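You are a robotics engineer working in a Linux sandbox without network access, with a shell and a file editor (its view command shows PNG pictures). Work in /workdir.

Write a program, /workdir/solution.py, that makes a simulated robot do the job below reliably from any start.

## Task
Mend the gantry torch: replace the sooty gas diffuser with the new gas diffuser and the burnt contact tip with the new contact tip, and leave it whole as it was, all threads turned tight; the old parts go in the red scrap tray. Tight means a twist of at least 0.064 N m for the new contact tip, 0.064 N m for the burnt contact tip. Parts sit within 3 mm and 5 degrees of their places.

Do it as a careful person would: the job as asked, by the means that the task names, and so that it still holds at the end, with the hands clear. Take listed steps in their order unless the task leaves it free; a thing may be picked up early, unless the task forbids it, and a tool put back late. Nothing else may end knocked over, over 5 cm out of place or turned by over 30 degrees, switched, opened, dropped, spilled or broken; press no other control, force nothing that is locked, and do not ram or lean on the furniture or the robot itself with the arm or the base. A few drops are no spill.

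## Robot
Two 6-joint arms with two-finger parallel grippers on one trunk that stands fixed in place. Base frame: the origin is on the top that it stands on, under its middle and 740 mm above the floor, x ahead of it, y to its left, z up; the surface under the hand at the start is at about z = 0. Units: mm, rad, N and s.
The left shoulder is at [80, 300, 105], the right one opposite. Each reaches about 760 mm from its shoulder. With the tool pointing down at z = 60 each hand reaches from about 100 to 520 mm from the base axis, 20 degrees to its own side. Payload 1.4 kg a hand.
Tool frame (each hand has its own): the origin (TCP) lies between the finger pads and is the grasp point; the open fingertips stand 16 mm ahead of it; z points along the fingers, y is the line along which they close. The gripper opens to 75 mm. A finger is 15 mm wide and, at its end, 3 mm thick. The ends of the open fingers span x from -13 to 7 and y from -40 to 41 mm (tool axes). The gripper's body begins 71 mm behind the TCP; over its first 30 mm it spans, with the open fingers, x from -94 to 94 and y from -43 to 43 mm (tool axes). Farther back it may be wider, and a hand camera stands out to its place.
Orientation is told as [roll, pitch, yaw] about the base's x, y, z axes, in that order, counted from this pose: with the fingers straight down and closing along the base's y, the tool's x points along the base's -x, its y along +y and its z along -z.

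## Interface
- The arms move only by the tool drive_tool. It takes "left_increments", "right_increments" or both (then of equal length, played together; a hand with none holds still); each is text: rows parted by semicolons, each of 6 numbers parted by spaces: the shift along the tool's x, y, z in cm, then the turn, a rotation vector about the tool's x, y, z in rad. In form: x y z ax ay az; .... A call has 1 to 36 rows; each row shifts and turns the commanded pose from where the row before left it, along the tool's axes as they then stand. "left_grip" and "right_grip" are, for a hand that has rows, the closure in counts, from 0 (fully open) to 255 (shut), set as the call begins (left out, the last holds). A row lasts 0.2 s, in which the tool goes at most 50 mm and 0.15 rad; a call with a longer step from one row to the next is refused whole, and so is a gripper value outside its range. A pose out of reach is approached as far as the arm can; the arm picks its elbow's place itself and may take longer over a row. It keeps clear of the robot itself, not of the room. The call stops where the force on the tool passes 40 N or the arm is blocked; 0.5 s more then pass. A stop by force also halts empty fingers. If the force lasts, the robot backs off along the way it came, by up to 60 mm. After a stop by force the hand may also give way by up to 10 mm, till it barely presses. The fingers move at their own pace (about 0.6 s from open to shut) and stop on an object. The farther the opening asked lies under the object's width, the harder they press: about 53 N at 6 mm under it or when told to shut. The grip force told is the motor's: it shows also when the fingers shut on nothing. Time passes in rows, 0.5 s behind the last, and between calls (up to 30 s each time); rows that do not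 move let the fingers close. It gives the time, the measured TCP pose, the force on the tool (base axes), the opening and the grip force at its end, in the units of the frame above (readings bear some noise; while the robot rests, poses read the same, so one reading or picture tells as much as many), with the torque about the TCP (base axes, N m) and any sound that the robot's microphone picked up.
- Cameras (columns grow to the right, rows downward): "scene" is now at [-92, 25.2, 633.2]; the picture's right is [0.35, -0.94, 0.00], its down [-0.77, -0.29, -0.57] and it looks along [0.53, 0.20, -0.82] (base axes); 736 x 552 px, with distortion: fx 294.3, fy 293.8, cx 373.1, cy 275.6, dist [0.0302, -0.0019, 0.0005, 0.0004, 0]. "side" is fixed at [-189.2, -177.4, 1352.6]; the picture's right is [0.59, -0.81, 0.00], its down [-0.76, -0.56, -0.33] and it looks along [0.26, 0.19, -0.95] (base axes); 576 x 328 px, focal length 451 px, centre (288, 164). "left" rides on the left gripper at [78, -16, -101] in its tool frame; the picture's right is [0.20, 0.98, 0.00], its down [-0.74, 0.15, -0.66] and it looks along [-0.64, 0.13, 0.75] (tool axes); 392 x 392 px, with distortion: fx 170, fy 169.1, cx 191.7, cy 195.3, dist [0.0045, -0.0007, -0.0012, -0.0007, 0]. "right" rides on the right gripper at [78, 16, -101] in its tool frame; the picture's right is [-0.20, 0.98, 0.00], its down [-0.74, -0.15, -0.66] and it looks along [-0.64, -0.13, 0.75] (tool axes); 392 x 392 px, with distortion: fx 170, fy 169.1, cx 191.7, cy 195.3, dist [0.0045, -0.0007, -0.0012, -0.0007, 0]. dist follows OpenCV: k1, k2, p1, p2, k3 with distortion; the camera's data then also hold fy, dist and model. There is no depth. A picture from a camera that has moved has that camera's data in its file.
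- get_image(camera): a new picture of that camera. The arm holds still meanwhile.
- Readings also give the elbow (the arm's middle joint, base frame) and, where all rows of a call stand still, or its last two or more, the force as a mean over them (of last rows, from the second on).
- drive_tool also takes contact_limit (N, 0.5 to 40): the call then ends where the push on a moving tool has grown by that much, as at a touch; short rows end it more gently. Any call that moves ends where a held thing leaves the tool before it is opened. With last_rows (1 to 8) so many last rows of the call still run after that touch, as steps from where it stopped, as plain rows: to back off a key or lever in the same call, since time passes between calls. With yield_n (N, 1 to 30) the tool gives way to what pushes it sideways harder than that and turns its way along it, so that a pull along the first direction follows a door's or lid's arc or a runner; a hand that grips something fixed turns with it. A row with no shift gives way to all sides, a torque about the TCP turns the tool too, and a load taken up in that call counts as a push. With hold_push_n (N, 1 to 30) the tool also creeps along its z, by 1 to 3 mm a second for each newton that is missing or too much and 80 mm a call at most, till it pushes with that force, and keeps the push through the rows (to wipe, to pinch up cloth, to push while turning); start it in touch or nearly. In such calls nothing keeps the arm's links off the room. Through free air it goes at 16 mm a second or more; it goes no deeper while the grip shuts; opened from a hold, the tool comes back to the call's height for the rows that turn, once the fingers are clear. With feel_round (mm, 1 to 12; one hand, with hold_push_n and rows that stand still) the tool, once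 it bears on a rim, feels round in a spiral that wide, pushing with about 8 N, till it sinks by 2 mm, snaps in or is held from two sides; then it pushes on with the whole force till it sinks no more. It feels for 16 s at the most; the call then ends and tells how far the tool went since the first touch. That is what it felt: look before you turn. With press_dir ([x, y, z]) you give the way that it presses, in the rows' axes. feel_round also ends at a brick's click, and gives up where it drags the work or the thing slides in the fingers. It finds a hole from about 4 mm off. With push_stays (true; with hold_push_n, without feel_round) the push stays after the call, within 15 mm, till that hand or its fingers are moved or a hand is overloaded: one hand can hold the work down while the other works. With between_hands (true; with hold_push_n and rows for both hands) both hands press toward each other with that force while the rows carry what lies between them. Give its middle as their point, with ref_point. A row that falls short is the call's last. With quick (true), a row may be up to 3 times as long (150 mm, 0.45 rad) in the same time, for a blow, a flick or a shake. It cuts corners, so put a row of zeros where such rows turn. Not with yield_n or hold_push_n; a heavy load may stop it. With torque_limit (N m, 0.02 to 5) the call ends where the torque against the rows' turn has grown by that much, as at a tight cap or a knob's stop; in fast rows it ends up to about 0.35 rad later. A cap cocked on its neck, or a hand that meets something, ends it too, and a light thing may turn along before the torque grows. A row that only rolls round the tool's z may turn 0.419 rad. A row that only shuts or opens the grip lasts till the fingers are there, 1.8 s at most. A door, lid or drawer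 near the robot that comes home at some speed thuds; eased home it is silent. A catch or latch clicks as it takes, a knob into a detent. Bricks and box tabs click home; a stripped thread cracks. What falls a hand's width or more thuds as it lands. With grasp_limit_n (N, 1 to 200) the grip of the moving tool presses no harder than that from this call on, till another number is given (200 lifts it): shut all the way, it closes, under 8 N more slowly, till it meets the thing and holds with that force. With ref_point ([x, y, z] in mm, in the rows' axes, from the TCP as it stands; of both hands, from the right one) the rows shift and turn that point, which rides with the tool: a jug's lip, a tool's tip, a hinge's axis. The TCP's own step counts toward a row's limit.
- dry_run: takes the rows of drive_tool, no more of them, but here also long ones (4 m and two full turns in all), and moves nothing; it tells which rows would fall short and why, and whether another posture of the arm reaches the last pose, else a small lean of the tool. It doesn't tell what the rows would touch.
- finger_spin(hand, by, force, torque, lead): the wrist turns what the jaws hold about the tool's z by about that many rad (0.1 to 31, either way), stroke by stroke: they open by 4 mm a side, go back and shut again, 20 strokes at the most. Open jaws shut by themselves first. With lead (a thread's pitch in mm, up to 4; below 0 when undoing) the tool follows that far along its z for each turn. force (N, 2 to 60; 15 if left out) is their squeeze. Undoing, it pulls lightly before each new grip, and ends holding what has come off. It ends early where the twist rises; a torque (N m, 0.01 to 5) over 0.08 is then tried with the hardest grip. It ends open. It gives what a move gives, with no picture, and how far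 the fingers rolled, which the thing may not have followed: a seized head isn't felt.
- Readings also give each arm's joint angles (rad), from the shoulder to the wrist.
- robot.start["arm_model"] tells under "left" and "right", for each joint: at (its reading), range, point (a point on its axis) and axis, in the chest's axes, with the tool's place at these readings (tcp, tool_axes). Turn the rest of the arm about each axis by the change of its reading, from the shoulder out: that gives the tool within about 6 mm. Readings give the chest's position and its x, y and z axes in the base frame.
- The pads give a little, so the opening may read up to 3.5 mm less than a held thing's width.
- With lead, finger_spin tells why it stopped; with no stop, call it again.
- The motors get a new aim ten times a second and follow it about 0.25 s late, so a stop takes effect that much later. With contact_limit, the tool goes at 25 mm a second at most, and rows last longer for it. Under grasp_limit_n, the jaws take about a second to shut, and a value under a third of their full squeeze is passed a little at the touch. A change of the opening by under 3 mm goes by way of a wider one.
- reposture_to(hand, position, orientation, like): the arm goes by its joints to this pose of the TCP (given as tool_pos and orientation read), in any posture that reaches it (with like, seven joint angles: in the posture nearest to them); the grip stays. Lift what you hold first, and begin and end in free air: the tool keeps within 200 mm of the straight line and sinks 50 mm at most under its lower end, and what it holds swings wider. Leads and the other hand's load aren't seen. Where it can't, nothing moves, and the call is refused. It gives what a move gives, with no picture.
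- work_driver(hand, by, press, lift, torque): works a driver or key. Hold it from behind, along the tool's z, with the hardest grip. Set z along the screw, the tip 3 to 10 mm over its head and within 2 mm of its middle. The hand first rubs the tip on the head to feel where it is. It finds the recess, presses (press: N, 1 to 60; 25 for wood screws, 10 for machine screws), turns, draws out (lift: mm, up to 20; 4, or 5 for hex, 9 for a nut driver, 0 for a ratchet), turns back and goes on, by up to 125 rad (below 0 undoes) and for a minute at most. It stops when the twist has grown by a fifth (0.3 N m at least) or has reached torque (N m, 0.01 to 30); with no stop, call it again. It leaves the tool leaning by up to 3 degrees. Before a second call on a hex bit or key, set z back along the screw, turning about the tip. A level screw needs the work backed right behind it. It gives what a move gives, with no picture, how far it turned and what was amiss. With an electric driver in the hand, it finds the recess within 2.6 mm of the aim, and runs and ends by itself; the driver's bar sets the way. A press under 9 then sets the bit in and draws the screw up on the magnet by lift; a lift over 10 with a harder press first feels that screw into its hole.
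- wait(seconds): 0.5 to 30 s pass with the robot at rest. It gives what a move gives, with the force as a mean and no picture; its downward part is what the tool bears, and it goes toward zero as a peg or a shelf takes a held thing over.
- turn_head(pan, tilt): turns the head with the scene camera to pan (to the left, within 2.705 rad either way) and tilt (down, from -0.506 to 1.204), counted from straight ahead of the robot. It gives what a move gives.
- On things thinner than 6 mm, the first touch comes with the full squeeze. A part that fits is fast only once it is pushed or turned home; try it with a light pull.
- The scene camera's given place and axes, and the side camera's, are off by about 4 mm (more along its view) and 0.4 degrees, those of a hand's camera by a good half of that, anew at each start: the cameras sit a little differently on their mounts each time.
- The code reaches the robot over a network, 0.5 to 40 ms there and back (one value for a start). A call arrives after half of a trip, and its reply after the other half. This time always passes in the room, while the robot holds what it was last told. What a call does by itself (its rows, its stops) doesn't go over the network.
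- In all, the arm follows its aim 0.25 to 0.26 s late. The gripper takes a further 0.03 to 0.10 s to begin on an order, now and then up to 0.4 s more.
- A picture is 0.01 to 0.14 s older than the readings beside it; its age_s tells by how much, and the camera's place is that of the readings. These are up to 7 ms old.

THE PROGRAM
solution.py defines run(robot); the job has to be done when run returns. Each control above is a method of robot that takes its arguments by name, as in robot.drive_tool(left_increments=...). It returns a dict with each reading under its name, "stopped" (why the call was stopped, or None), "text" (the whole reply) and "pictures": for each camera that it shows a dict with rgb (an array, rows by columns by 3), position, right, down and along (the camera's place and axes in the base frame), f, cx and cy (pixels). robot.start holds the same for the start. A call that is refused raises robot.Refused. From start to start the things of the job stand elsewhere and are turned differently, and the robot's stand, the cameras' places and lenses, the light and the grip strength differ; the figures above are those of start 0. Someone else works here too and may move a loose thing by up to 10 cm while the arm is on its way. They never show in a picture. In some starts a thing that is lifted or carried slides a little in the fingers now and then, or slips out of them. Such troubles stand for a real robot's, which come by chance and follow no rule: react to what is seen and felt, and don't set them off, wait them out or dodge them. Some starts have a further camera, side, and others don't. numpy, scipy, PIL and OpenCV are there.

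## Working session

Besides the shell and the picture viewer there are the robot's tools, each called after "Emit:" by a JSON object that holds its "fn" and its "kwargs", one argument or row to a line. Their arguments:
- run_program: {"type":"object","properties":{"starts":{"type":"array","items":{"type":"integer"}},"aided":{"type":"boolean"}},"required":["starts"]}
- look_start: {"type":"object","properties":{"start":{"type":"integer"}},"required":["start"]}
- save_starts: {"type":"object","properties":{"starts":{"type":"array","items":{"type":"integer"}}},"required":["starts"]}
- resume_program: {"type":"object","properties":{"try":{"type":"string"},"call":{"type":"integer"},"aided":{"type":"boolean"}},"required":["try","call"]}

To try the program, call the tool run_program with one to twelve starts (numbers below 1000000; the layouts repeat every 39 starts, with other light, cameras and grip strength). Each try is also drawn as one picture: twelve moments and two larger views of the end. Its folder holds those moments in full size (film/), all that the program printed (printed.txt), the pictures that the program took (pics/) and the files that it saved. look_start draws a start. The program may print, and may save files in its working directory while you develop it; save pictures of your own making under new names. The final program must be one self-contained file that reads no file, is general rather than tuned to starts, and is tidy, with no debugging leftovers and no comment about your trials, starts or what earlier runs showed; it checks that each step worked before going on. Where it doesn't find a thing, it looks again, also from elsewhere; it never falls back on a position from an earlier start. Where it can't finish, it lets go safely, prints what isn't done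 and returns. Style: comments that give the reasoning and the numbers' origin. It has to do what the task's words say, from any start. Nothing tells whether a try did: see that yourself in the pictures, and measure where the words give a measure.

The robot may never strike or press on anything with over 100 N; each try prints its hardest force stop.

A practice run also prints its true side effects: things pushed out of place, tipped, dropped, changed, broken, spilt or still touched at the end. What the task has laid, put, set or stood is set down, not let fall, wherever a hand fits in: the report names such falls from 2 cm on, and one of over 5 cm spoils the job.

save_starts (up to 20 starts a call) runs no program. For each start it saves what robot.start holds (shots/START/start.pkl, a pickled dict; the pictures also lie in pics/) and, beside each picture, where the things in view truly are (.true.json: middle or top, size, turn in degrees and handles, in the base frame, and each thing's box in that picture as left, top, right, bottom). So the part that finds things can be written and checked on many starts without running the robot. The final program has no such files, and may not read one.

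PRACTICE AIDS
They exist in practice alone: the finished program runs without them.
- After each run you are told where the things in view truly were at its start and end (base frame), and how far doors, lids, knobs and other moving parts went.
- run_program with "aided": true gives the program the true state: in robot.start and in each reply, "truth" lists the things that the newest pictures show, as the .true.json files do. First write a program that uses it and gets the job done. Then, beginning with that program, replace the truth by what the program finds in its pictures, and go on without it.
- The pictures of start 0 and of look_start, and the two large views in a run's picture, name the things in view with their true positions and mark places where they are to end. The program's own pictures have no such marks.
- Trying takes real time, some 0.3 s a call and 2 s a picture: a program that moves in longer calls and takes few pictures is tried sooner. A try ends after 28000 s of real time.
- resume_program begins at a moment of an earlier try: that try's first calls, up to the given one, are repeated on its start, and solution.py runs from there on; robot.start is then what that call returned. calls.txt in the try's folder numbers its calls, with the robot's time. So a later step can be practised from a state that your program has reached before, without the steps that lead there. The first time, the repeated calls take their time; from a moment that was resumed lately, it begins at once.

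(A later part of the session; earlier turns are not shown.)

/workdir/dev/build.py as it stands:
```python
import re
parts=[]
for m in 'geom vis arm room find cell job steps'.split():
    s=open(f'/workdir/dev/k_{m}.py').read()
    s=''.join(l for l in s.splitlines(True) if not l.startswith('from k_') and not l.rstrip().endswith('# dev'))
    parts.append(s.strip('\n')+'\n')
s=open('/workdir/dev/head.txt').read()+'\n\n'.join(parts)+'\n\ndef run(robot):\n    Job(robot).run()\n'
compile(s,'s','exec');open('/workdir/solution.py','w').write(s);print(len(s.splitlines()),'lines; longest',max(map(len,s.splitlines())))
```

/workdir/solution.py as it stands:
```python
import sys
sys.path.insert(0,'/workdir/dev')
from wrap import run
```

```bash
cd /workdir/dev; python3 build.py; wc /workdir/solution.py; sed -n 1,520p /workdir/solution.py
```

```text
2174 lines; longest 126
  2174  13350 108107 /workdir/solution.py
"""Mends the gantry torch: nozzle off, burnt tip and sooty diffuser into the scrap tray,
new diffuser on, new tip screwed in tight, nozzle pressed back on.

The arms' readings are off by degrees, while the parts fit within a millimetre or two. So the
hand cameras measure each arm's errors against the torch's blue plate, all through the job,
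and all moves are planned in joint angles, where the joints' friction can be allowed for.
Every step checks its result, and after trouble takes up from what is then seen.
"""

import copy
from collections import namedtuple
from itertools import product

import cv2
import numpy as np
from scipy.linalg import block_diag
from scipy.ndimage import map_coordinates
from scipy.spatial.transform import Rotation

# ---------------------------------------------------------------------------
# Geometry. Poses are 4x4 matrices, lengths mm, angles rad.
# ---------------------------------------------------------------------------

AHEAD, LEFTWARD, UP = np.eye(3)
FLAT = np.array([1.0, 1.0, 0.0])


def norm(v):
    return np.linalg.norm(v, axis=-1)


def unit(v):
    return v / (norm(v)[..., None] + 1e-12)


def dot(a, b):
    return np.sum(a * b, axis=-1)


def turn(vector):
    """The rotation matrix of a rotation vector."""
    return cv2.Rodrigues(np.asarray(vector, float))[0]


def turn_of(matrix):
    return Rotation.from_matrix(matrix).as_rotvec()


def pose(place=(0, 0, 0), rotation=np.eye(3)):
    result = np.eye(4)
    result[:3, :3], result[:3, 3] = rotation, place
    return result


def inverse(frame):
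    return pose(-frame[:3, 3] @ frame[:3, :3], frame[:3, :3].T)


def carry(frame, points):
    """Points given in a frame, as seen from outside it."""
    return np.asarray(points, float) @ frame[:3, :3].T + frame[:3, 3]


def nudge(step):
    """The pose of a step of six numbers: a shift and a rotation vector."""
    return pose(step[:3], turn(step[3:]))


def step_of(frame):
    return np.r_[frame[:3, 3], turn_of(frame[:3, :3])]


def raised(frame, height):
    return pose(UP * height) @ frame


def spun(frame, centre, angle):
    """A frame turned about the vertical through a point."""
    return pose(centre) @ pose(rotation=turn(UP * angle)) @ pose(-np.asarray(centre)) @ frame


def along(place, axis):
    """The pose of a round part from its foot and its axis."""
    swing = np.cross(UP, axis)
    swing = unit(swing) if norm(swing) > 1e-6 else AHEAD
    return pose(place, turn(swing * np.arccos(np.clip(axis[2], -1, 1))))


def blend(start, end, share):
    step = step_of(inverse(start) @ end)
    return start @ nudge(step * share)


def wrapped(angle, period=2 * np.pi):
    return (angle + period / 2) % period - period / 2


FINGERS_DOWN = np.diag([-1.0, 1.0, -1.0])


def hand_at(place, heading, lean):
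    """A tool pose with level jaws whose fingers lean from straight down toward a heading."""
    return pose(place, turn(UP * heading) @ turn(-LEFTWARD * lean) @ FINGERS_DOWN)


def heading_of(hand):
    return np.arctan2(-hand[0, 1], hand[1, 1])


# ---------------------------------------------------------------------------
# The arms' kinematics; lengths from the robot's arm_model. Joints: base yaw,
# shoulder, elbow, wrist pitch, wrist side swing, roll.
# ---------------------------------------------------------------------------

SIDE = {"left": 1, "right": -1}
UPPER_ARM, FOREARM, FOREARM_BEND = 264.0, np.hypot(245, 60), np.arctan2(60, 245)
WRIST_LINK = 74.0
WRIST_TO_TCP = np.array([-44, 0, -166.3])
LINKS = [(0, 0, 0), (20, 0, 0), (0, 0, UPPER_ARM), (245, 0, 60), (0, 0, -WRIST_LINK), (0, 0, 0)]
JOINT_AXES = [UP, LEFTWARD, LEFTWARD, LEFTWARD, AHEAD, UP]
JOINT_ZERO = np.array([0, 0, np.pi / 2, np.pi / 2, 0, 0])


def forward(angles):
    """Tool pose, and a point and the axis of each joint, from the arm's shoulder."""
    place, rotation, points, axes = np.zeros(3), np.eye(3), [], []
    for link, axis, angle in zip(LINKS, JOINT_AXES, angles - JOINT_ZERO):
        place = place + rotation @ link
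        points.append(place)
        axes.append(rotation @ axis)
        rotation = rotation @ turn(axis * angle)
    tool = pose(place + rotation @ WRIST_TO_TCP, rotation @ FINGERS_DOWN)
    return tool, np.array(points), np.array(axes)


def backward(tool):
    """The elbow-up joint angles of a tool pose; None where it is too far."""
    flange = tool[:3, :3] @ FINGERS_DOWN
    wrist = tool[:3, 3] - flange @ WRIST_TO_TCP
    yaw = np.arctan2(wrist[1], wrist[0])
    local = turn(-UP * yaw) @ flange
    pitch = np.arctan2(local[0, 2], local[2, 2])
    out = np.hypot(wrist[0], wrist[1]) - LINKS[1][0] + WRIST_LINK * np.sin(pitch)
    high = wrist[2] + WRIST_LINK * np.cos(pitch)
    cosine = (out**2 + high**2 - UPPER_ARM**2 - FOREARM**2) / (2 * UPPER_ARM * FOREARM)
    if abs(cosine) > 1:
        return None
    bend = np.arccos(cosine)
    shoulder = np.arctan2(out, high) - np.arctan2(FOREARM * np.sin(bend), UPPER_ARM + FOREARM * cosine)
    elbow = bend + FOREARM_BEND
    return np.array([yaw, shoulder, elbow, pitch + np.pi - shoulder - elbow,
                     -np.arcsin(local[1, 2]), np.arctan2(local[1, 0], local[1, 1])])


def weight_torques(angles):
    """Roughly what the arm's weight puts on each joint (N m). Only its course matters:
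    how far it bends each joint is measured."""
    tool, points, axes = forward(angles)
    centres = [(points[1] + points[2]) / 2, (points[2] + points[3]) / 2,
               (points[3] + points[4]) / 2, points[4], points[4] + 70 * tool[:3, 2]]
    masses = np.array([1.5, 1.0, 0.45, 0.4, 0.7])
    borne = masses * (np.arange(6)[:, None] <= np.arange(1, 6))
    moments = borne @ centres - borne.sum(1)[:, None] * points
    return dot(np.cross(moments, -9.81e-3 * UP), axes)


# ---------------------------------------------------------------------------
# Pictures, and fitting a known outline to their edges
# ---------------------------------------------------------------------------


def given_pose(picture):
    """The camera's pose as the robot tells it; its rounded axes are made square again."""
    u, _, v = np.linalg.svd(np.array([picture["right"], picture["down"], picture["along"]], float).T)
    return pose(picture["position"], u @ v)


class View:
    """A picture with its lens and the best known pose of its camera."""

    def __init__(self, picture, frame):
        self.rgb = picture["rgb"].astype(np.float32)
        self.focal = np.array([picture["f"], picture.get("fy", picture["f"])], float)
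        self.centre = np.array([picture["cx"], picture["cy"]]) - 0.5  # to pixel middles
        self.dist = np.array(picture.get("dist", np.zeros(5)), float)
        self.frame = frame

    @property
    def eye(self):
        return self.frame[:3, 3]

    def project(self, points, thing=np.eye(4)):
        """Pixels of points that are given in the frame `thing`."""
        local = carry(inverse(self.frame) @ thing, points)
        depth = np.maximum(local[..., 2], 1.0)
        x, y = np.clip(local[..., 0] / depth, -3, 3), np.clip(local[..., 1] / depth, -3, 3)
        k1, k2, p1, p2, k3 = self.dist
        r2 = x * x + y * y
        gain = 1 + k1 * r2 + k2 * r2**2 + k3 * r2**3
        return self.centre + self.focal * np.stack(
            [x * gain + 2 * p1 * x * y + p2 * (r2 + 2 * x * x),
             y * gain + p1 * (r2 + 2 * y * y) + 2 * p2 * x * y], -1)

    def ray(self, pixels):
        pixels = np.asarray(pixels, float)
        lens = np.array([[self.focal[0], 0, self.centre[0]], [0, self.focal[1], self.centre[1]], [0, 0, 1]])
        flat = cv2.undistortPoints(pixels.reshape(-1, 1, 2), lens, self.dist).reshape(pixels.shape)
        return np.concatenate([flat, np.ones(pixels.shape[:-1] + (1,))], -1) @ self.frame[:3, :3].T

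    def on_level(self, pixels, height):
        ray = self.ray(pixels)
        return self.eye + ray * ((height - self.eye[2]) / ray[..., 2])[..., None]

    def inside(self, pixels, border=3):
        return ((pixels > border) & (pixels < np.array(self.rgb.shape[1::-1]) - 1 - border)).all(-1)

    def colour(self, pixels):
        where = [pixels[..., 1], pixels[..., 0]]
        return np.stack([map_coordinates(self.rgb[..., i], where, order=1, mode="nearest")
                         for i in range(3)], -1)

    def edges(self, outline, thing, reach, weights=None):
        """Searches across an outline, `reach` pixels each way, for the colour step.

        An outline is points, its tangents there and the outward directions. With weights,
        only a rise of that colour mix toward the outside counts. Gives the edges' pixels,
        their normals, their strength and the colours within and without.
        """
        points, tangents, outward = outline
        pixels = self.project(points, thing)
        normals = unit((self.project(points + 0.1 * tangents, thing) - pixels)[:, ::-1] * [1, -1])
        normals *= np.sign(dot(normals, self.project(points + 0.1 * outward, thing) - pixels))[:, None]
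        offsets = np.arange(-reach - 1, reach + 1.01, 0.25)
        colours = self.colour(pixels[:, None] + offsets[:, None] * normals[:, None])
        steps, offsets = colours[:, 8:] - colours[:, :-8], offsets[4:-4]
        steps = norm(steps) if weights is None else steps @ weights
        best = np.argmax(steps * np.exp(-0.5 * (offsets / reach) ** 2), 1)
        strength = steps[np.arange(len(points)), best]
        crest = np.maximum(steps - strength[:, None] / 2, 0) * (abs(offsets - offsets[best, None]) < 1.6)
        shift = crest @ offsets / (crest.sum(1) + 1e-9)
        found = pixels + shift[:, None] * normals
        strength = strength * (self.inside(found) & (abs(shift) < reach - 0.3))
        return found, normals, strength, self.colour(found - 2 * normals), self.colour(found + 2 * normals)


EDGE_NOISE = 0.4  # px; thrice an edge's own scatter, since neighbouring edges err alike


def match(view, find_edges, thing, doubt, reaches, step=np.zeros(6), blur=1e-3):
    """Fits the pose of a thing to the picture's edges, searching ever closer.

    `doubt` is the covariance of a step in the thing's own frame. find_edges(thing, reach)
    gives model points, their edge pixels and normals. All edges may lie some `blur` pixels
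    too far out or in, lest a small thing's seeming size be taken for its distance. Returns
    the step, its covariance and the number of edges that agree with the result.
    """
    prior, state = np.linalg.inv(block_diag(doubt, blur**2)), np.r_[step, 0]
    for reach in reaches:
        points, found, normals = find_edges(thing @ nudge(state[:6]), reach)
        scale = max(EDGE_NOISE, (reach - 2) / 3)
        for _ in range(4):
            frame = thing @ nudge(state[:6])
            pixels = view.project(points, frame)
            misses = dot(pixels - found, normals) + state[6]
            slopes = np.stack([dot(view.project(points + 0.01 * axis, frame) - pixels, normals) / 0.01
                               for axis in np.eye(3)], -1)
            slopes = np.c_[slopes @ turn(state[3:6]).T, np.cross(points, slopes), np.ones(len(points))]
            weighted = slopes.T / (1 + (misses / scale) ** 2) ** 1.5 / scale**2
            information = weighted @ slopes + prior
            state = state - np.linalg.solve(information, weighted @ misses + prior @ state)
    return state[:6], np.linalg.inv(information)[:6, :6], int(np.sum(abs(misses) < 0.7))


def joined(parts):
    return [np.concatenate(column) for column in zip(*parts)]


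def chosen(columns, which):
    return [column[which] for column in columns]


def segment(start, end, count, outward):
    start, end = np.asarray(start, float), np.asarray(end, float)
    points = start + (np.arange(count)[:, None] + 0.5) / count * (end - start)
    return points, np.tile(unit(end - start), (count, 1)), np.tile(outward, (count, 1))


def circle(centre, radius, count=12):
    angles = np.arange(count) * 2 * np.pi / count
    outward = np.c_[np.cos(angles), np.sin(angles), np.zeros(count)]
    return np.asarray(centre) + radius * outward, np.cross(UP, outward), outward


def silhouette(profile, eye, spacing=1.5):
    """The outline of a solid turned about z, from its (height, radius) profile."""
    profile = np.array([(profile[0][0], 0), *profile, (profile[-1][0], 0)], float)
    runs = np.diff(profile, axis=0)
    faces = unit(np.c_[-runs[:, 1], runs[:, 0]])
    bearing, parts = np.arctan2(eye[1], eye[0]), []
    for (z, r), (dz, dr), (nz, nr) in zip(profile, runs, faces):
        cosine = (nr * r + nz * (z - eye[2])) / (nr * np.hypot(*eye[:2]) + 1e-9)
        if dz > 0.4 and abs(cosine) < 1:
            for angle in bearing + np.arccos(cosine), bearing - np.arccos(cosine):
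                out = np.array([np.cos(angle), np.sin(angle), 0])
                parts.append(segment(z * UP + r * out, (z + dz) * UP + (r + dr) * out,
                                     int(np.ceil(dz / spacing)), nr * out + nz * UP))
    for k in range(1, len(profile) - 1):
        if runs[k - 1, 0] * runs[k, 1] < runs[k - 1, 1] * runs[k, 0]:  # a convex rim
            z, r = profile[k]
            points, tangents, out = circle(z * UP, r, max(12, int(2 * np.pi * r / spacing)))
            below, above = [nr * out + nz * UP for nz, nr in faces[k - 1:k + 1]]
            grazed = dot(below, eye - points) * dot(above, eye - points) < 0
            parts.append(chosen((points, tangents, below + above), grazed))
    points, tangents, outward = joined(parts)
    sight = unit(eye - points)
    return points, tangents, unit(outward - sight * dot(outward, sight)[:, None])


def in_turned(profile, points, margin=0.0):
    heights, radii = np.array(profile, float).T
    radius = np.interp(points[..., 2], heights, radii + margin, left=-1, right=-1)
    return np.hypot(points[..., 0], points[..., 1]) < radius


def hidden(points, eye, solid, start=3.0):
    """Whether the lines of sight to points pass through a solid."""
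    lengths = norm(eye - points)[:, None]
    runs = np.minimum(np.arange(start, 220, 1.5), np.maximum(lengths - 30, start))
    return solid(points[:, None] + runs[..., None] * unit(eye - points)[:, None]).any(1)


# ---------------------------------------------------------------------------
# The fingers, as the hand cameras show them (tool frame)
# ---------------------------------------------------------------------------

FULL_OPENING = 75.0
# Corners of a finger's outline: x, distance out from the pad's face, z.
FINGER_OUTLINE = np.array([(-37.3, 0.3, -26), (-21.3, 0.3, -3), (-5.5, 0, 14.8), (5, 0.2, 15.3),
                           (6.1, 2.4, 14.9), (6.1, 4.3, 5), (5.8, 6.2, -5), (6.6, 7.8, -15), (6, 12.9, -25)])
RED_RISE = np.array([1.0, 0, 0])


def in_hand(points, opening, margin=1.5):
    """Whether points lie in the fingers or the gripper's body."""
    x, y, z = np.moveaxis(points, -1, 0)
    out = abs(y) - opening / 2
    back = np.interp(z, [-55, -15, 15], [38, 8, 2.5])
    finger = ((z < 15.3 + margin) & (x < 6.5 + margin) & (x > -6 - 0.85 * (15 - z) - margin)
              & (out > -margin) & (out < back + margin))
    return finger | (z < -50) & (x < 0) & (abs(y) < 75)


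def finger_edges(view, tool, reach):
    eye, parts = carry(inverse(tool), view.eye), []
    for side in 1, -1:
        corners = (FINGER_OUTLINE + LEFTWARD * FULL_OPENING / 2) * [1, side, 1]
        for start, end, count in zip(corners, corners[1:], (8, 8, 4, 2, 5, 5, 5, 5)):
            parts.append(segment(start, end, count, side * unit(np.cross(end - start, start - eye))))
    outline = joined(parts)
    found, normals, strength, _, _ = view.edges(outline, tool, reach, RED_RISE)
    return chosen((outline[0], found, normals), strength > 25)


# ---------------------------------------------------------------------------
# The torch. The world frame has its origin on the table under the torch's
# upright axis; its x and y run along the edges of the blue plate. Sizes are
# measured in the hand cameras' pictures.
# ---------------------------------------------------------------------------

PLATE_CORNERS = np.array([(45, -40), (45, 170), (-45, 170), (-45, -40)], float)
PLATE_TOP = 8.0
WASHERS = ([(x, y, 9.95, 5.57) for x in (36, -36) for y in (-31, 161)]
           + [(x, 102.2, 44.1, 6.1) for x in (16, -16)])


def is_blue(colours):
    return colours[..., 2] > 1.25 * colours[..., 0] + 6


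def in_torch(points, top):
    """Whether points lie in the upright stack, the level neck or its clamp."""
    x, y, z = np.moveaxis(points, -1, 0)
    return ((np.hypot(x, y) < 15) & (z > 14) & (z < top)
            | (np.hypot(x, z - 27) < np.where(y > 122, 17, 13)) & (y > 0) & (y < 165)
            | (abs(x) < 25) & (y > 79) & (y < 125) & (z < 42.5))


def plate_outline(eye):
    parts = []
    for start, end in zip(PLATE_CORNERS, np.roll(PLATE_CORNERS, -1, 0)):
        outward = np.cross(np.r_[unit(end - start), 0], UP)
        # On the near side the blue ends low on the flank, on the far side at the top edge.
        height = 2.0 if (eye[:2] - start) @ outward[:2] > 0 else PLATE_TOP
        inset = 0.01 * (end - start)
        parts.append(segment([*start + inset, height], [*end - inset, height],
                             int(norm(end - start) / 4), outward))
    for *centre, radius in WASHERS:
        points, tangents, outward = circle(centre, radius)
        parts.append((points, tangents, -outward))
    return joined(parts)


def plate_edges(view, torch, reach, solid):
    eye = carry(inverse(torch), view.eye)
    outline = plate_outline(eye)
    found, normals, strength, within, without = view.edges(outline, torch, reach, RED_RISE)
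    good = (is_blue(within) & (strength > 20) & (without[:, 0] > 0.8 * without[:, 2])
            & ~hidden(outline[0], eye, solid))
    return chosen((outline[0], found, normals), good)


def turned_edges(view, thing, reach, profile, solid, top=np.inf):
    """Edges along the silhouette of a round part up to `top`, but for what `solid` (world frame) hides."""
    eye = carry(inverse(thing), view.eye)
    outline = silhouette(profile, eye)
    beside = outline[0] + 0.7 * outline[2]
    seen = ((outline[0][:, 2] < top) & ~hidden(beside, eye, lambda p: in_turned(profile, p), 0)
            & ~hidden(carry(thing, beside), view.eye, solid, 0))
    if not seen.any():
        return np.zeros((0, 3)), np.zeros((0, 2)), np.zeros((0, 2))
    outline = chosen(outline, seen)
    found, normals, strength, _, _ = view.edges(outline, thing, reach)
    return chosen((outline[0], found, normals), strength > 18)


def blue_patch(view):
    """The pixels of the largest blue patch that could be the plate, or None.

    The leaflet's drawings of it are smaller, the bench's blue frame is off the table."""
    blue = (view.rgb[..., 2] > 1.4 * view.rgb[..., 0] + 10) & (view.rgb[..., 2] > 45)
    blue = cv2.morphologyEx(blue.astype(np.uint8), cv2.MORPH_OPEN, np.ones((2, 2)))
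    count, labels, stats, middles = cv2.connectedComponentsWithStats(blue)
    for label in 1 + np.argsort(-stats[1:, cv2.CC_STAT_AREA])[:8]:
        place = view.on_level(middles[label], PLATE_TOP)
        if stats[label, cv2.CC_STAT_AREA] > 600 and view.ray(middles[label])[2] < 0 and norm(place - 65 * LEFTWARD) < 200:
            return np.argwhere(labels == label)[:, ::-1].astype(np.int32)
    return None


def rough_torch(view, doubt):
    """Where the torch seems to stand in a view that may be ten degrees off: the plate's
    border is drawn to the convex hull of the blue patch."""
    patch = blue_patch(view)
    if patch is None:
        return None
    hull = copy.copy(view)
    hull.rgb = cv2.fillConvexPoly(np.full_like(view.rgb, 255), cv2.convexHull(patch), (0, 0, 0))
    border = chosen(plate_outline(view.eye), slice(-12 * len(WASHERS)))
    swing = np.cross(unit(np.array([0, 55, PLATE_TOP]) - view.eye), unit(view.ray(patch.mean(0))))
    start = step_of(pose(view.eye) @ pose(rotation=turn(swing)) @ pose(-view.eye))

    def edges(torch, reach):
        found, normals, strength, _, _ = hull.edges(border, torch, reach, RED_RISE)
        return chosen((border[0], found, normals), strength > 50)

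    return match(view, edges, np.eye(4), doubt, (40, 25, 15, 8), start)[0]


# ---------------------------------------------------------------------------
# An arm: where it truly is, and how to bring it somewhere
# ---------------------------------------------------------------------------

# How far the command must lead each joint before friction lets it move (rad), and the
# share of that lead which only winds up the gear; both from stepping single joints.
FRICTION_LEAD = np.array([12, 21, 19, 19.5, 20, 17]) * 1e-3
WIND_UP = np.array([0.34, 0.08, 0.03, 0.04, 0.12, 0.07])
JOINT_SETS = np.array(list(product((0, 1), repeat=6)))

# The errors that the hand camera measures against the torch: the joints' zeros, their
# bending under the arm's weight, a small rest that changes with the posture, and the
# shift and turn of the arm's foot and of the camera's mount.
ZEROS, BENDING, REST, FOOT, MOUNT = (slice(i, i + 6) for i in range(0, 30, 6))
USUAL_ERRORS = np.r_[np.array([0, 0, 0, 0, 0, 0, 0, 1.5, 0, 9, 18, 0]) * 1e-3, np.zeros(18)]
REST_SPREAD = 0.9e-3
ERROR_SPREAD = np.r_[[0.045] * 6, np.array([0.01, 2, 3, 8, 8, 0.01]) * 1e-3, [REST_SPREAD] * 6,
                     20, 10, 8, 0.015, 0.02, 0.015, [2.5] * 3, [0.004] * 3]


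class Trouble(Exception):
    """A step did not go as it should."""


class Arm:
    def __init__(self, robot, name):
        self.robot, self.name = robot, name
        self.shoulder_in_base = pose((60, 300 * SIDE[name], 105))
        self.shoulder = self.shoulder_in_base  # in the world frame, once the torch is found
        self.errors, self.doubt = USUAL_ERRORS.copy(), np.diag(ERROR_SPREAD**2)
        self.reply = robot.start
        self.command = self.link = backward(self.tool_reading())
        self.mount = (inverse(self.shoulder_in_base @ self.tool_reading())
                      @ given_pose(robot.start["pictures"][name]))
        self.lead, self.rest_lead = FRICTION_LEAD.copy(), np.zeros(6)
        self.in_step = self.sighted = self.calibrated = False
        self.troubled = []  # postures in which a step went wrong
        self.trail = []  # the paths by which it has come from its parking place
        self.load = self.held = None  # the part in the fingers, and its pose in the tool frame

    # -- readings and the error model

    def tool_reading(self):
        rotation = Rotation.from_euler("xyz", self.reply[self.name + "_orientation"]).as_matrix()
        return inverse(self.shoulder_in_base) @ pose(self.reply[self.name + "_tool_pos"], rotation @ FINGERS_DOWN)

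    @property
    def opening(self):
        return self.reply[self.name + "_grip_width"]

    def take(self, reply):
        """Notes a reply's readings. What was known of a joint's rest error fades as it turns."""
        self.reply = reply
        a = reply[self.name + "_joint angles"]
        side = SIDE[self.name]
        told = np.array([-side * a[0], a[1], a[3], a[4], side * (a[5] - np.pi / 2), side * a[6]])
        motors = (backward(self.tool_reading()) + told) / 2  # two readings with noise of their own
        link = motors - WIND_UP * (self.command - motors)
        kept = np.ones(len(self.errors))
        kept[REST] = 0.85 * np.exp(-abs(link - self.link) / 0.2)
        self.errors *= kept
        self.doubt = self.doubt * np.outer(kept, kept) + np.diag((1 - kept**2) * REST_SPREAD**2)
```

```bash
sed -n 520,1000p /workdir/solution.py
```

```text
        self.doubt = self.doubt * np.outer(kept, kept) + np.diag((1 - kept**2) * REST_SPREAD**2)
        self.link = link

    def offsets(self, link):
        return self.errors[ZEROS] + self.errors[REST] + self.errors[BENDING] * weight_torques(link)

    def foot(self):
        return self.shoulder @ nudge(self.errors[FOOT])

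    def chain(self, link):
        """The true tool pose, joint points and joint axes at these link angles."""
        tool, points, axes = forward(link + self.offsets(link))
        foot = self.foot()
        return foot @ tool, carry(foot, points), axes @ foot[:3, :3].T

    @property
    def hand(self):
        return self.chain(self.link)[0]

    def camera_on(self, hand):
        return hand @ self.mount @ nudge(self.errors[MOUNT])

    def angles_for(self, hand):
        true = backward(inverse(self.foot()) @ hand)
        return None if true is None else true - self.offsets(true - self.offsets(true))

    def camera_slopes(self):
        """The camera's step (shift of the world's origin, turn) for each of the errors."""
        hand, points, axes = self.chain(self.link)
        joints = np.c_[np.cross(points, axes), axes].T

        def own_steps(frame):
            rotation = frame[:3, :3]
            return np.block([[rotation, np.cross(frame[:3, 3], rotation.T).T], [np.zeros((3, 3)), rotation]])

        return np.hstack([joints, joints * weight_torques(self.link), joints,
                          own_steps(self.foot()), own_steps(self.camera_on(hand))])

    def learn(self, frame, covariance):
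        """Kalman update of the errors from a camera pose that was fitted with their doubt as
        its prior; `covariance` is the doubt that this fit left."""
        slopes = self.camera_slopes()
        before = slopes @ self.doubt @ slopes.T
        gain = self.doubt @ slopes.T @ np.linalg.inv(before)
        for _ in range(3):
            self.errors += gain @ step_of(frame @ inverse(self.camera_on(self.hand)))
        self.doubt -= gain @ (before - covariance) @ gain.T

    def picture(self):
        picture = self.robot.get_image(camera=self.name)["pictures"][self.name]
        return View(picture, self.camera_on(self.hand))

    def find_fingers(self, view):
        """Measures the camera's mount on the open fingers in its picture."""
        camera = self.mount @ nudge(self.errors[MOUNT])
        frame, view.frame = view.frame, camera
        # The fit moves the fingers in the camera's frame: the mount's step, reversed.
        def edges(moved, reach):
            points, found, normals = finger_edges(view, moved @ inverse(camera), reach)
            return carry(inverse(camera), points), found, normals

        before = self.doubt[MOUNT, MOUNT]
        step, covariance, count = match(view, edges, camera, before, (8, 6, 4, 3, 2.5))
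        view.frame = frame
        if count < 50:
            return False
        gain = self.doubt[:, MOUNT] @ np.linalg.inv(before)
        self.errors -= gain @ step
        self.doubt -= gain @ (before - covariance) @ gain.T
        view.frame = self.camera_on(self.hand)
        return True

    # -- moving

    def rows(self, commands):
        """The arguments of drive_tool or dry_run that lead through joint commands."""
        tools = [forward(angles)[0] for angles in [self.command, *commands]]
        steps = [step_of(inverse(a) @ b) * [0.1, 0.1, 0.1, 1, 1, 1] for a, b in zip(tools, tools[1:])]
        return {self.name + "_increments": "; ".join(" ".join(f"{v:.6f}" for v in s) for s in steps)}

    def allows(self, path, hands):
        """Whether the robot would let the arm along a path, and on through some hand poses,
        without meeting itself."""
        picks = np.unique(np.linspace(len(path) - 1, 0, 36 - len(hands)).round().astype(int))
        links = [path[i] for i in picks] + [self.angles_for(hand) for hand in hands]
        return (all(link is not None for link in links)
                and "fall short" not in self.robot.dry_run(**self.rows(links))["text"])

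    def send(self, commands, closure=None, **options):
        """Plays joint commands as rows of drive_tool."""
        rows, ahead = [self.command], list(commands)
        while ahead:
            step = step_of(inverse(forward(rows[-1])[0]) @ forward(ahead[0])[0])
            if norm(step[:3]) > 45 or norm(step[3:]) > 0.14 or abs(ahead[0] - rows[-1]).max() > 0.15:
                ahead.insert(0, (rows[-1] + ahead[0]) / 2)  # too long for one row
            else:
                rows.append(ahead.pop(0))
        if closure is not None:
            options[self.name + "_grip"] = int(closure)
        for first in range(1, len(rows), 36):
            reply = self.robot.drive_tool(**self.rows(rows[first:first + 36]), **options)
            self.command = rows[first:first + 36][-1]
            if reply["stopped"]:
                self.lose_step(reply)
                raise Trouble(f"the {self.name} arm stopped: {reply['stopped']}")
            self.take(reply)

    def lose_step(self, reply):
        """After a call that ended early the robot holds about where it is."""
        self.reply = reply
        self.command = backward(self.tool_reading())
        self.take(reply)
        self.in_step = False

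    def get_in_step(self):
        """Rows only shift the command; this sets it outright. For free air."""
        tool = self.shoulder_in_base @ forward(self.link)[0]
        self.in_step = True
        try:
            reply = self.robot.reposture_to(
                hand=self.name, position=list(tool[:3, 3]),
                orientation=list(Rotation.from_matrix(tool[:3, :3] @ FINGERS_DOWN).as_euler("xyz")))
        except self.robot.Refused:
            return  # what is left of the difference is learnt as the lead at rest
        self.command = self.link
        self.take(reply)

    def follow(self, path, free=True, **options):
        """Leads the joints along link angles, each by its friction's lead, and then lets the
        command fall back so that friction holds them. Free moves refine the leads."""
        path = np.array([self.link, *path])
        ways = np.sign(np.diff(path, axis=0)) * (np.ptp(path, axis=0) > 1.5e-3)
        commands = [path[0] + self.rest_lead + 0.8 * ways[0] * self.lead]
        commands += list(path[1:] + self.rest_lead + ways * self.lead)
        commands += [commands[-1]] * 2 + [path[-1] + self.rest_lead]
        self.send(commands, **options)
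        if free and "leant on" in self.reply["text"]:
            raise Trouble(f"the {self.name} arm leans on something")
        if "out of reach" in self.reply["text"]:  # harmless if it was only the lead
            if abs(path[-1] - self.link).max() > 0.04:
                raise Trouble(f"the {self.name} arm would meet the robot")
        elif free:
            tail = np.array([np.argmax(np.r_[way[::-1] != way[-1], True]) for way in ways.T])
            travel = abs(path[-1] - path[len(path) - 1 - tail, np.arange(6)])
            short = np.clip(path[-1] - self.link, -0.012, 0.012) * (ways[-1] != 0)
            self.rest_lead += 0.3 * short * np.where(travel > 0.012, 1, 0.5)
            self.lead = np.clip(self.lead + 0.12 * short * ways[-1], 0.7 * FRICTION_LEAD, 1.4 * FRICTION_LEAD)

    def line(self, start, end, stride=25.0):
        """Link angles along the straight line between hand poses, `stride` mm to a row."""
        step = step_of(inverse(start) @ end)
        count = int(max(norm(step[:3]), 250 * norm(step[3:])) / stride) + 1
        return [self.angles_for(start @ nudge(step * (i + 1) / count)) for i in range(count)]

    def move(self, *hands, stride=25.0, **options):
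        stops = [self.hand, *hands]
        path = [angles for a, b in zip(stops, stops[1:]) for angles in self.line(a, b, stride)]
        if any(angles is None for angles in path):
            raise Trouble(f"a place is too far for the {self.name} arm")
        self.follow(path, **options)

    def settle(self, hand, within=0.6, point=(0, 0, 0), height=1.5):
        """Brings a point of the tool to where it lies in this hand pose: `within` so many mm
        across and `height` mm in height, the tool's tilt within 0.025 rad.

        Every joint that moves slips by some mrad at random, which is most of a millimetre at
        the tool. So each trim uses the set of joints that leaves the least expected error.
        """
        goal, leads = carry(hand, point), (self.lead.copy(), self.rest_lead.copy())
        weights = within / np.array([within, within, height, 0.025, 0.025, 0.04])
        for _ in range(8):
            now, points, axes = self.chain(self.link)
            miss = weights * np.r_[goal - carry(now, point), turn_of(hand[:3, :3] @ now[:3, :3].T)]
            if max(norm(miss[:2]), abs(miss[2]), norm(miss[3:])) < within:
                break
            levers = weights * np.c_[np.cross(axes, carry(now, point) - points), axes]
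            changes = np.array([np.linalg.solve(used @ used.T + 9 * np.eye(6), used @ miss)
                                for used in JOINT_SETS[..., None] * levers])
            changes *= abs(changes) > 0.002  # less would not overcome the friction
            slips = (changes != 0) @ (0.12 * FRICTION_LEAD * norm(levers)) ** 2
            errors = norm(miss - changes @ levers) ** 2 + np.where(changes.any(1), slips, np.inf)
            self.follow([self.link + changes[errors.argmin()]])
        if norm(goal - carry(self.hand, point)) > 5:
            self.lead, self.rest_lead = leads  # it is held up, so its misses told nothing of friction
            raise Trouble(f"the {self.name} hand does not get to its place")

    def holds(self, part):
        """The pads give by up to 3.5 mm; across its corners a tip is 1.7 mm wider."""
        return -3.5 < self.opening - part.width < 2.5

    def jaws(self, opening, force=200):
        """Sets the opening; shutting on a thing, the jaws press with `force` at most."""
        closure = np.clip(round(255 * (1 - opening / FULL_OPENING)), 0, 255)
        self.send([self.command] * (3 if force == 200 else 7), closure, grasp_limit_n=force)
        return self.opening


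# ---------------------------------------------------------------------------
# Room to move: the hand as spheres, everything else as solids
# ---------------------------------------------------------------------------


class Solid:
    """A prism along its frame's z whose section is a rectangle grown by a radius.
    `berth` is how far the hand would like to stay from it."""

    def __init__(self, frame, low, high, half=(0, 0), radius=0.0, berth=12.0):
        self.frame, self.low, self.high = frame, low, high
        self.half, self.radius, self.berth = np.array(half, float), radius, berth

    def spans(self, place):
        return (abs(carry(inverse(self.frame), place)[:2]) < self.half).all()

    def outline(self):
        """Points on the surface, whose hull is the solid."""
        ring = circle((0, 0, 0), 1, 16)[0] @ turn(UP * 0.01)
        ring = ring * self.radius + np.sign(ring) * [*self.half, 0]
        heights = np.linspace(self.low, self.high, int((self.high - self.low) / 40) + 2)
        return carry(self.frame, (ring + heights[:, None, None] * UP).reshape(-1, 3))


BENCH = Solid(pose(), -50, 0, (2000, 2000), berth=0)
PLATE = Solid(pose((0, 65, 0)), 0, PLATE_TOP, (45, 105), berth=2)
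BLACK_NECK = [Solid(along((0, 0, 27), LEFTWARD), 0, 80, radius=12),  # its level run
              Solid(pose(), 23, 50, radius=12.5),  # elbow
              Solid(pose(), 50, 65, radius=14)]  # collar
TORCH = [*BLACK_NECK,
         Solid(pose((0, 102, 0)), 0, 46, (25, 23)),  # clamp
         Solid(along((0, 0, 27), LEFTWARD), 124, 165, radius=17),  # hose nut
         Solid(pose(), 65, 79, radius=11),  # the nozzle's seat
         Solid(pose(), 79, 101, radius=6.5)]  # the tip's holder


def robot_solids(base):
    """The head's post and the arms' columns, each with its foot. The robot itself refuses
    to bring a hand within some 30 mm of them."""
    return [Solid(base, 0, 30, radius=54, berth=20), Solid(base, 0, 150, radius=34, berth=35),
            Solid(base @ along((0, 0, 130), unit(np.array([-0.55, 0, 1]))), 0, 320, radius=30, berth=35),
            *(Solid(base @ pose((60, y, 0)), 0, 150, radius=52, berth=35) for y in (300, -300)),
            *(Solid(base @ pose((60, y, 0)), 0, 6, (40, 104), berth=4) for y in (300, -300))]


def arm_solids(arm):
    """Upper arm, forearm and hand of an arm at rest."""
    hand, points, _ = arm.chain(arm.link)
    limbs = [Solid(along(a, unit(b - a)), -35, norm(b - a) + 35, radius=56, berth=30)
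             for a, b in zip(points[1:3], points[2:4])]
    return limbs + [Solid(hand, -260, 16, (80, 50), 22, berth=35)]


def finger_spheres():
    """One finger, from its outline: x, distance out from the pad's face, z, radius."""
    spheres = []
    for z in 14, 9, 3, -4, -12, -22, -34, -48, -62, -76:
        radius = np.interp(z, [-62, -45, -25, -15, 15], [32, 25, 13, 8, 2.5]) / 2
        back = np.interp(z, [-62, -26, -3, 15], [-70, -37, -21, -5.5]) + radius
        count = int((6 - radius - back) / max(1.3 * radius, 4)) + 2
        spheres += [(x, radius, z, radius) for x in np.linspace(back, 6 - radius, count)]
    return np.array(spheres)


FINGER = finger_spheres()
BODY = np.array([(x, y, -88, 26) for x in (-76, -46, -16) for y in (-26, 0, 26)]
                + [(-44, 0, -125, 40), (-44, 0, -166, 45), (-56, 0, -205, 58)], float)


def hand_spheres(name, opening):
    """Spheres (x, y, z, radius) round the fingers, the body and the camera on its stalk."""
    finger = FINGER + [0, opening / 2, 0, 0]
    camera = [(82, -16 * SIDE[name], -108, 28), (45, -12 * SIDE[name], -113, 14), (20, -8 * SIDE[name], -117, 14)]
    return np.vstack([finger, finger * [1, -1, 1, 1], BODY, camera])


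# The joints' ranges, less what friction makes the command lead; the elbow stays a little bent.
LOWEST = np.array([-2.4, -1.4, 0.55, -1.46, -1.44, -1.99])
HIGHEST = np.array([2.4, 1.9, 2.9, 1.47, 1.44, 1.99])
# Out of the head camera's view of the bench and of the other arm's way, yet inside the
# bench's edge, where a wall may stand.
PARKED = {name: backward(hand_at(turn(UP * 0.6 * side) @ [195, 0, 110], 0.6 * side, 0.3))
          for name, side in SIDE.items()}


def in_range(link, slack=0.03):
    return link is not None and (link > LOWEST - slack).all() and (link < HIGHEST + slack).all()


def is_parked(arm):
    return abs(arm.link - PARKED[arm.name]).max() < 0.06


class Room:
    """The solids round an arm, for judging its postures and finding ways between them."""

    def __init__(self, arm, solids):
        self.arm = arm
        self.into = np.array([inverse(solid.frame) for solid in solids])
        self.sizes = np.array([[*s.half, s.radius, s.low, s.high] for s in solids]).T[..., None]
        self.berth = np.array([solid.berth for solid in solids])

    def gaps(self, spheres):
        """Each solid's distance from the nearest of some spheres (x, y, z, radius)."""
        x, y, z = np.moveaxis(self.into[:, :3, :3] @ spheres[:, :3].T + self.into[:, :3, 3:], 1, 0)
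        half_x, half_y, radius, low, high = self.sizes
        x, y, end = abs(x) - half_x, abs(y) - half_y, np.maximum(low - z, z - high)
        side = np.hypot(np.maximum(x, 0), np.maximum(y, 0)) + np.minimum(np.maximum(x, y), 0) - radius
        distance = np.hypot(np.maximum(side, 0), np.maximum(end, 0)) + np.minimum(np.maximum(side, end), 0)
        return (distance - spheres[:, 3]).min(1)

    def gaps_at(self, link, spheres):
        """The same for the arm in a posture, with spheres that are given in its tool frame."""
        hand, points, axes = self.arm.chain(link)
        motor = points[4] + 75 * axes[4]  # that of the wrist's side swing juts out along its axis
        limbs = np.c_[[points[2], (points[2] + points[3]) / 2, points[3], motor], [55, 45, 45, 42]]
        return self.gaps(np.vstack([np.c_[carry(hand, spheres[:, :3]), spheres[:, 3]], limbs]))

    def cost(self, hand, spheres, margin=0.0):
        """How awkward a hand pose is: near solids, near the wrist's limits, far stretched or
        folded, or like one that has led to trouble."""
        link = self.arm.angles_for(hand)
        if not in_range(link, 0):
            return np.inf
        gaps = self.gaps_at(link, spheres) - margin
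        if gaps.min() < -0.5:
            return np.inf
        return (np.sum(np.maximum(self.berth - gaps, 0) ** 2 / (self.berth + 1)) + link[4] ** 2
                + 0.5 * link[5] ** 2 + 300 * max(link[3] - 1.32, 0) ** 2 + 8 * max(1.2 - link[2], 0) ** 2
                + 40 * max(link[2] - 2.45, 0) ** 2 + 8 * sum(abs(link - other).max() < 0.2 for other in self.arm.troubled))

    def hides(self, place, hand):
        """Whether a solid stands between a place and the camera of a hand."""
        sight = unit(self.arm.camera_on(hand)[:3, 3] - place)
        return self.gaps(np.c_[place + np.arange(20, 120, 5)[:, None] * sight, np.full(20, 5)]).min() < 0

    def aloft(self, link, radius):
        """A posture with the same swing and roll that has the hand well above the torch."""
        high = backward(hand_at((radius, 0, 130), 0, 0.45))
        return np.array([link[0], *high[1:5], link[5]])

    def route(self, goal, spheres, margin=0.0):
        """Link angles from the present posture to another: straight if there is room, else
        level with the higher end, else aloft. Nothing is passed nearer than need be."""
        start = self.arm.link
        ends = np.minimum(self.gaps_at(start, spheres), self.gaps_at(goal, spheres))
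        wanted = np.minimum(np.maximum(0.6 * self.berth, 18) + 0.6 * margin, ends) - 1
        hands = [self.arm.chain(link)[0] for link in (start, goal)]
        top = max(hand[2, 3] for hand in hands)
        stops = [[]] + [[self.arm.angles_for(raised(hand, top + more - hand[2, 3])) for hand in hands]
                        for more in (0, 25, 60)]
        stops += [vias for radius in (250, 200, 320) for vias in (
            [self.aloft(goal, radius)], [self.aloft(start, radius)],
            [self.aloft(start, radius), self.aloft(goal, radius)])]
        best = -np.inf, None
        for vias in stops:
            if not all(map(in_range, vias)):
                continue
            corners = [start, *vias, goal]
            # Checked every 0.02 rad, some 8 mm of the hand; a row makes three such steps.
            path = np.vstack([np.linspace(a, b, 3 * int(abs(b - a).max() / 0.06) + 4)[1:]
                              for a, b in zip(corners, corners[1:]) if abs(b - a).max() > 1e-3 or b is goal])
            gaps = np.min([self.gaps_at(link, spheres) for link in path], 0)
            if (gaps >= wanted).all():
                return path[2::3]
            if (gaps >= np.minimum(8, ends - 3)).all():
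                best = max(best, ((gaps - wanted).min(), path[2::3]), key=lambda entry: entry[0])
        return best[1]


# ---------------------------------------------------------------------------
# Finding things: by their colour against the bench's wood, then by their outline
# ---------------------------------------------------------------------------


def disc(radius):
    return cv2.getStructuringElement(cv2.MORPH_ELLIPSE, (2 * radius + 1,) * 2)


def ramp(values, nought, one):
    return np.clip((values - nought) / (one - nought), 0, 1)


def tones(view):
    """Each pixel's redness, coolness and lightness, as logarithms relative to the wood.
    That takes out the light's and the camera's colour cast. The wood's grain stays within
    0.05, 0.1 and 0.3 of zero."""
    red, green, blue = np.moveaxis(view.rgb, -1, 0)
    usual = np.median(view.rgb[(red > 1.35 * blue) & (red < 1.55 * green) & (red > 60)], 0)
    red, green, blue = np.moveaxis(np.log((view.rgb + 4) / (usual + 4)), -1, 0)
    return red - green, blue - red, (red + green + blue) / 3


# Each ramp is centred on a pixel that is half wood. Copper has a redness of 0.3 to 0.55,
# the tray of 0.9 and more; white and grey have a coolness near 0.45, the plate of 1.4.
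def copper(redness, coolness, lightness):
    return ramp(redness, 0.06, 0.2) * ramp(redness, 0.85, 0.7)


def scarlet(redness, coolness, lightness):
    return ramp(redness, 0.2, 0.6)


def grey(redness, coolness, lightness):
    return ramp(coolness, 0.1, 0.26) * ramp(coolness, 1.0, 0.8)


def soot(redness, coolness, lightness):
    """Dark in the red channel, which holds even where the tray tints a part."""
    return ramp(lightness + (redness - coolness) / 3, -0.5, -0.9) * ramp(coolness, 1.0, 0.8)


def wood(redness, coolness, lightness):
    return (abs(redness) < 0.12) & (abs(coolness) < 0.2)


def painted(view, pieces, corner=(0, 0), shape=None, fine=1):
    """How much of each pixel (in a window) the hulls of some point sets (world frame) cover."""
    shape = shape or view.rgb.shape[:2]
    canvas = np.zeros((shape[0] * fine, shape[1] * fine), np.uint8)
    for points in pieces:
        points = points[(points - view.eye) @ view.frame[:3, 2] > 15]
        if len(points) > 2:
            pixels = ((view.project(points) - corner + 0.5) * fine - 0.5) * 16
            cv2.fillConvexPoly(canvas, cv2.convexHull(pixels.round().astype(np.int32)), 255, shift=4)
    return cv2.resize(canvas, shape[::-1], interpolation=cv2.INTER_AREA) / 255


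def clear_of(view, pieces):
    """The pixels that the hulls of some point sets leave free, with a pixel to spare."""
    return 1 - cv2.dilate(painted(view, pieces), disc(1))


def centroid(weights):
    moments = cv2.moments(weights.astype(np.float32))
    return np.array([moments["m10"], moments["m01"]]) / (moments["m00"] + 1e-9)


def filled(blob):
    return cv2.fillConvexPoly(blob.copy(), cv2.convexHull(np.argwhere(blob > 0.5)[:, ::-1].astype(np.int32)), 1.0)


STEEP_SIGHT = 0.4  # sine; along a flatter line of sight, 1 mm in height is over 2 mm in distance


class Thing:
    """Something that lies loose on the bench. Its frame has the origin at its foot."""

    def __init__(self, name, tone, pieces, postures):
        self.name, self.tone, self.pieces, self.postures = name, tone, pieces, postures
        self.middle = UP * np.vstack(pieces)[:, 2].max() / 2
        self.frame, self.votes, self.mounted = None, 0, False
        self.refuted = []  # places where it seemed to be, but a close look showed nothing
        self.floors = [BENCH]  # what it may rest on, from the highest down
        self.blank = []  # faces of another colour, which count neither for nor against it

    @property
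    def centre(self):
        return carry(self.frame, self.middle)

    def likeness(self, view, shown):
        return self.tone(*tones(view))

    def laid(self, posture, view, pixel):
        """The thing in a posture with its middle at a pixel, on the highest floor that is there."""
        middle = carry(posture, self.middle)
        for floor in self.floors:
            place = view.on_level(pixel, middle[2] + floor.high)
            if floor.spans(place):
                break
        return pose(place - middle) @ posture

    def overlap(self, view, posture, blob, shown, corner, rounds):
        """Slides the thing's outline onto a blob; gives its frame and their overlap (0 to 1)."""
        pixel = corner + centroid(blob)
        for _ in range(rounds):
            frame = self.laid(posture, view, pixel)
            whole = painted(view, [carry(frame, piece) for piece in self.pieces], corner, blob.shape, 3)
            counted = 1 - painted(view, [carry(frame, face) for face in self.blank if frame[2, 2] > 0.7], corner, blob.shape)
            cover, seen = whole * shown * counted, blob * counted
            if cover.sum() <= 0.3 * whole.sum():
                return frame, 0.0
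            pixel = pixel + centroid(seen) - centroid(cover)
        overlap = np.minimum(cover, seen).sum() / np.maximum(cover, seen).sum()
```

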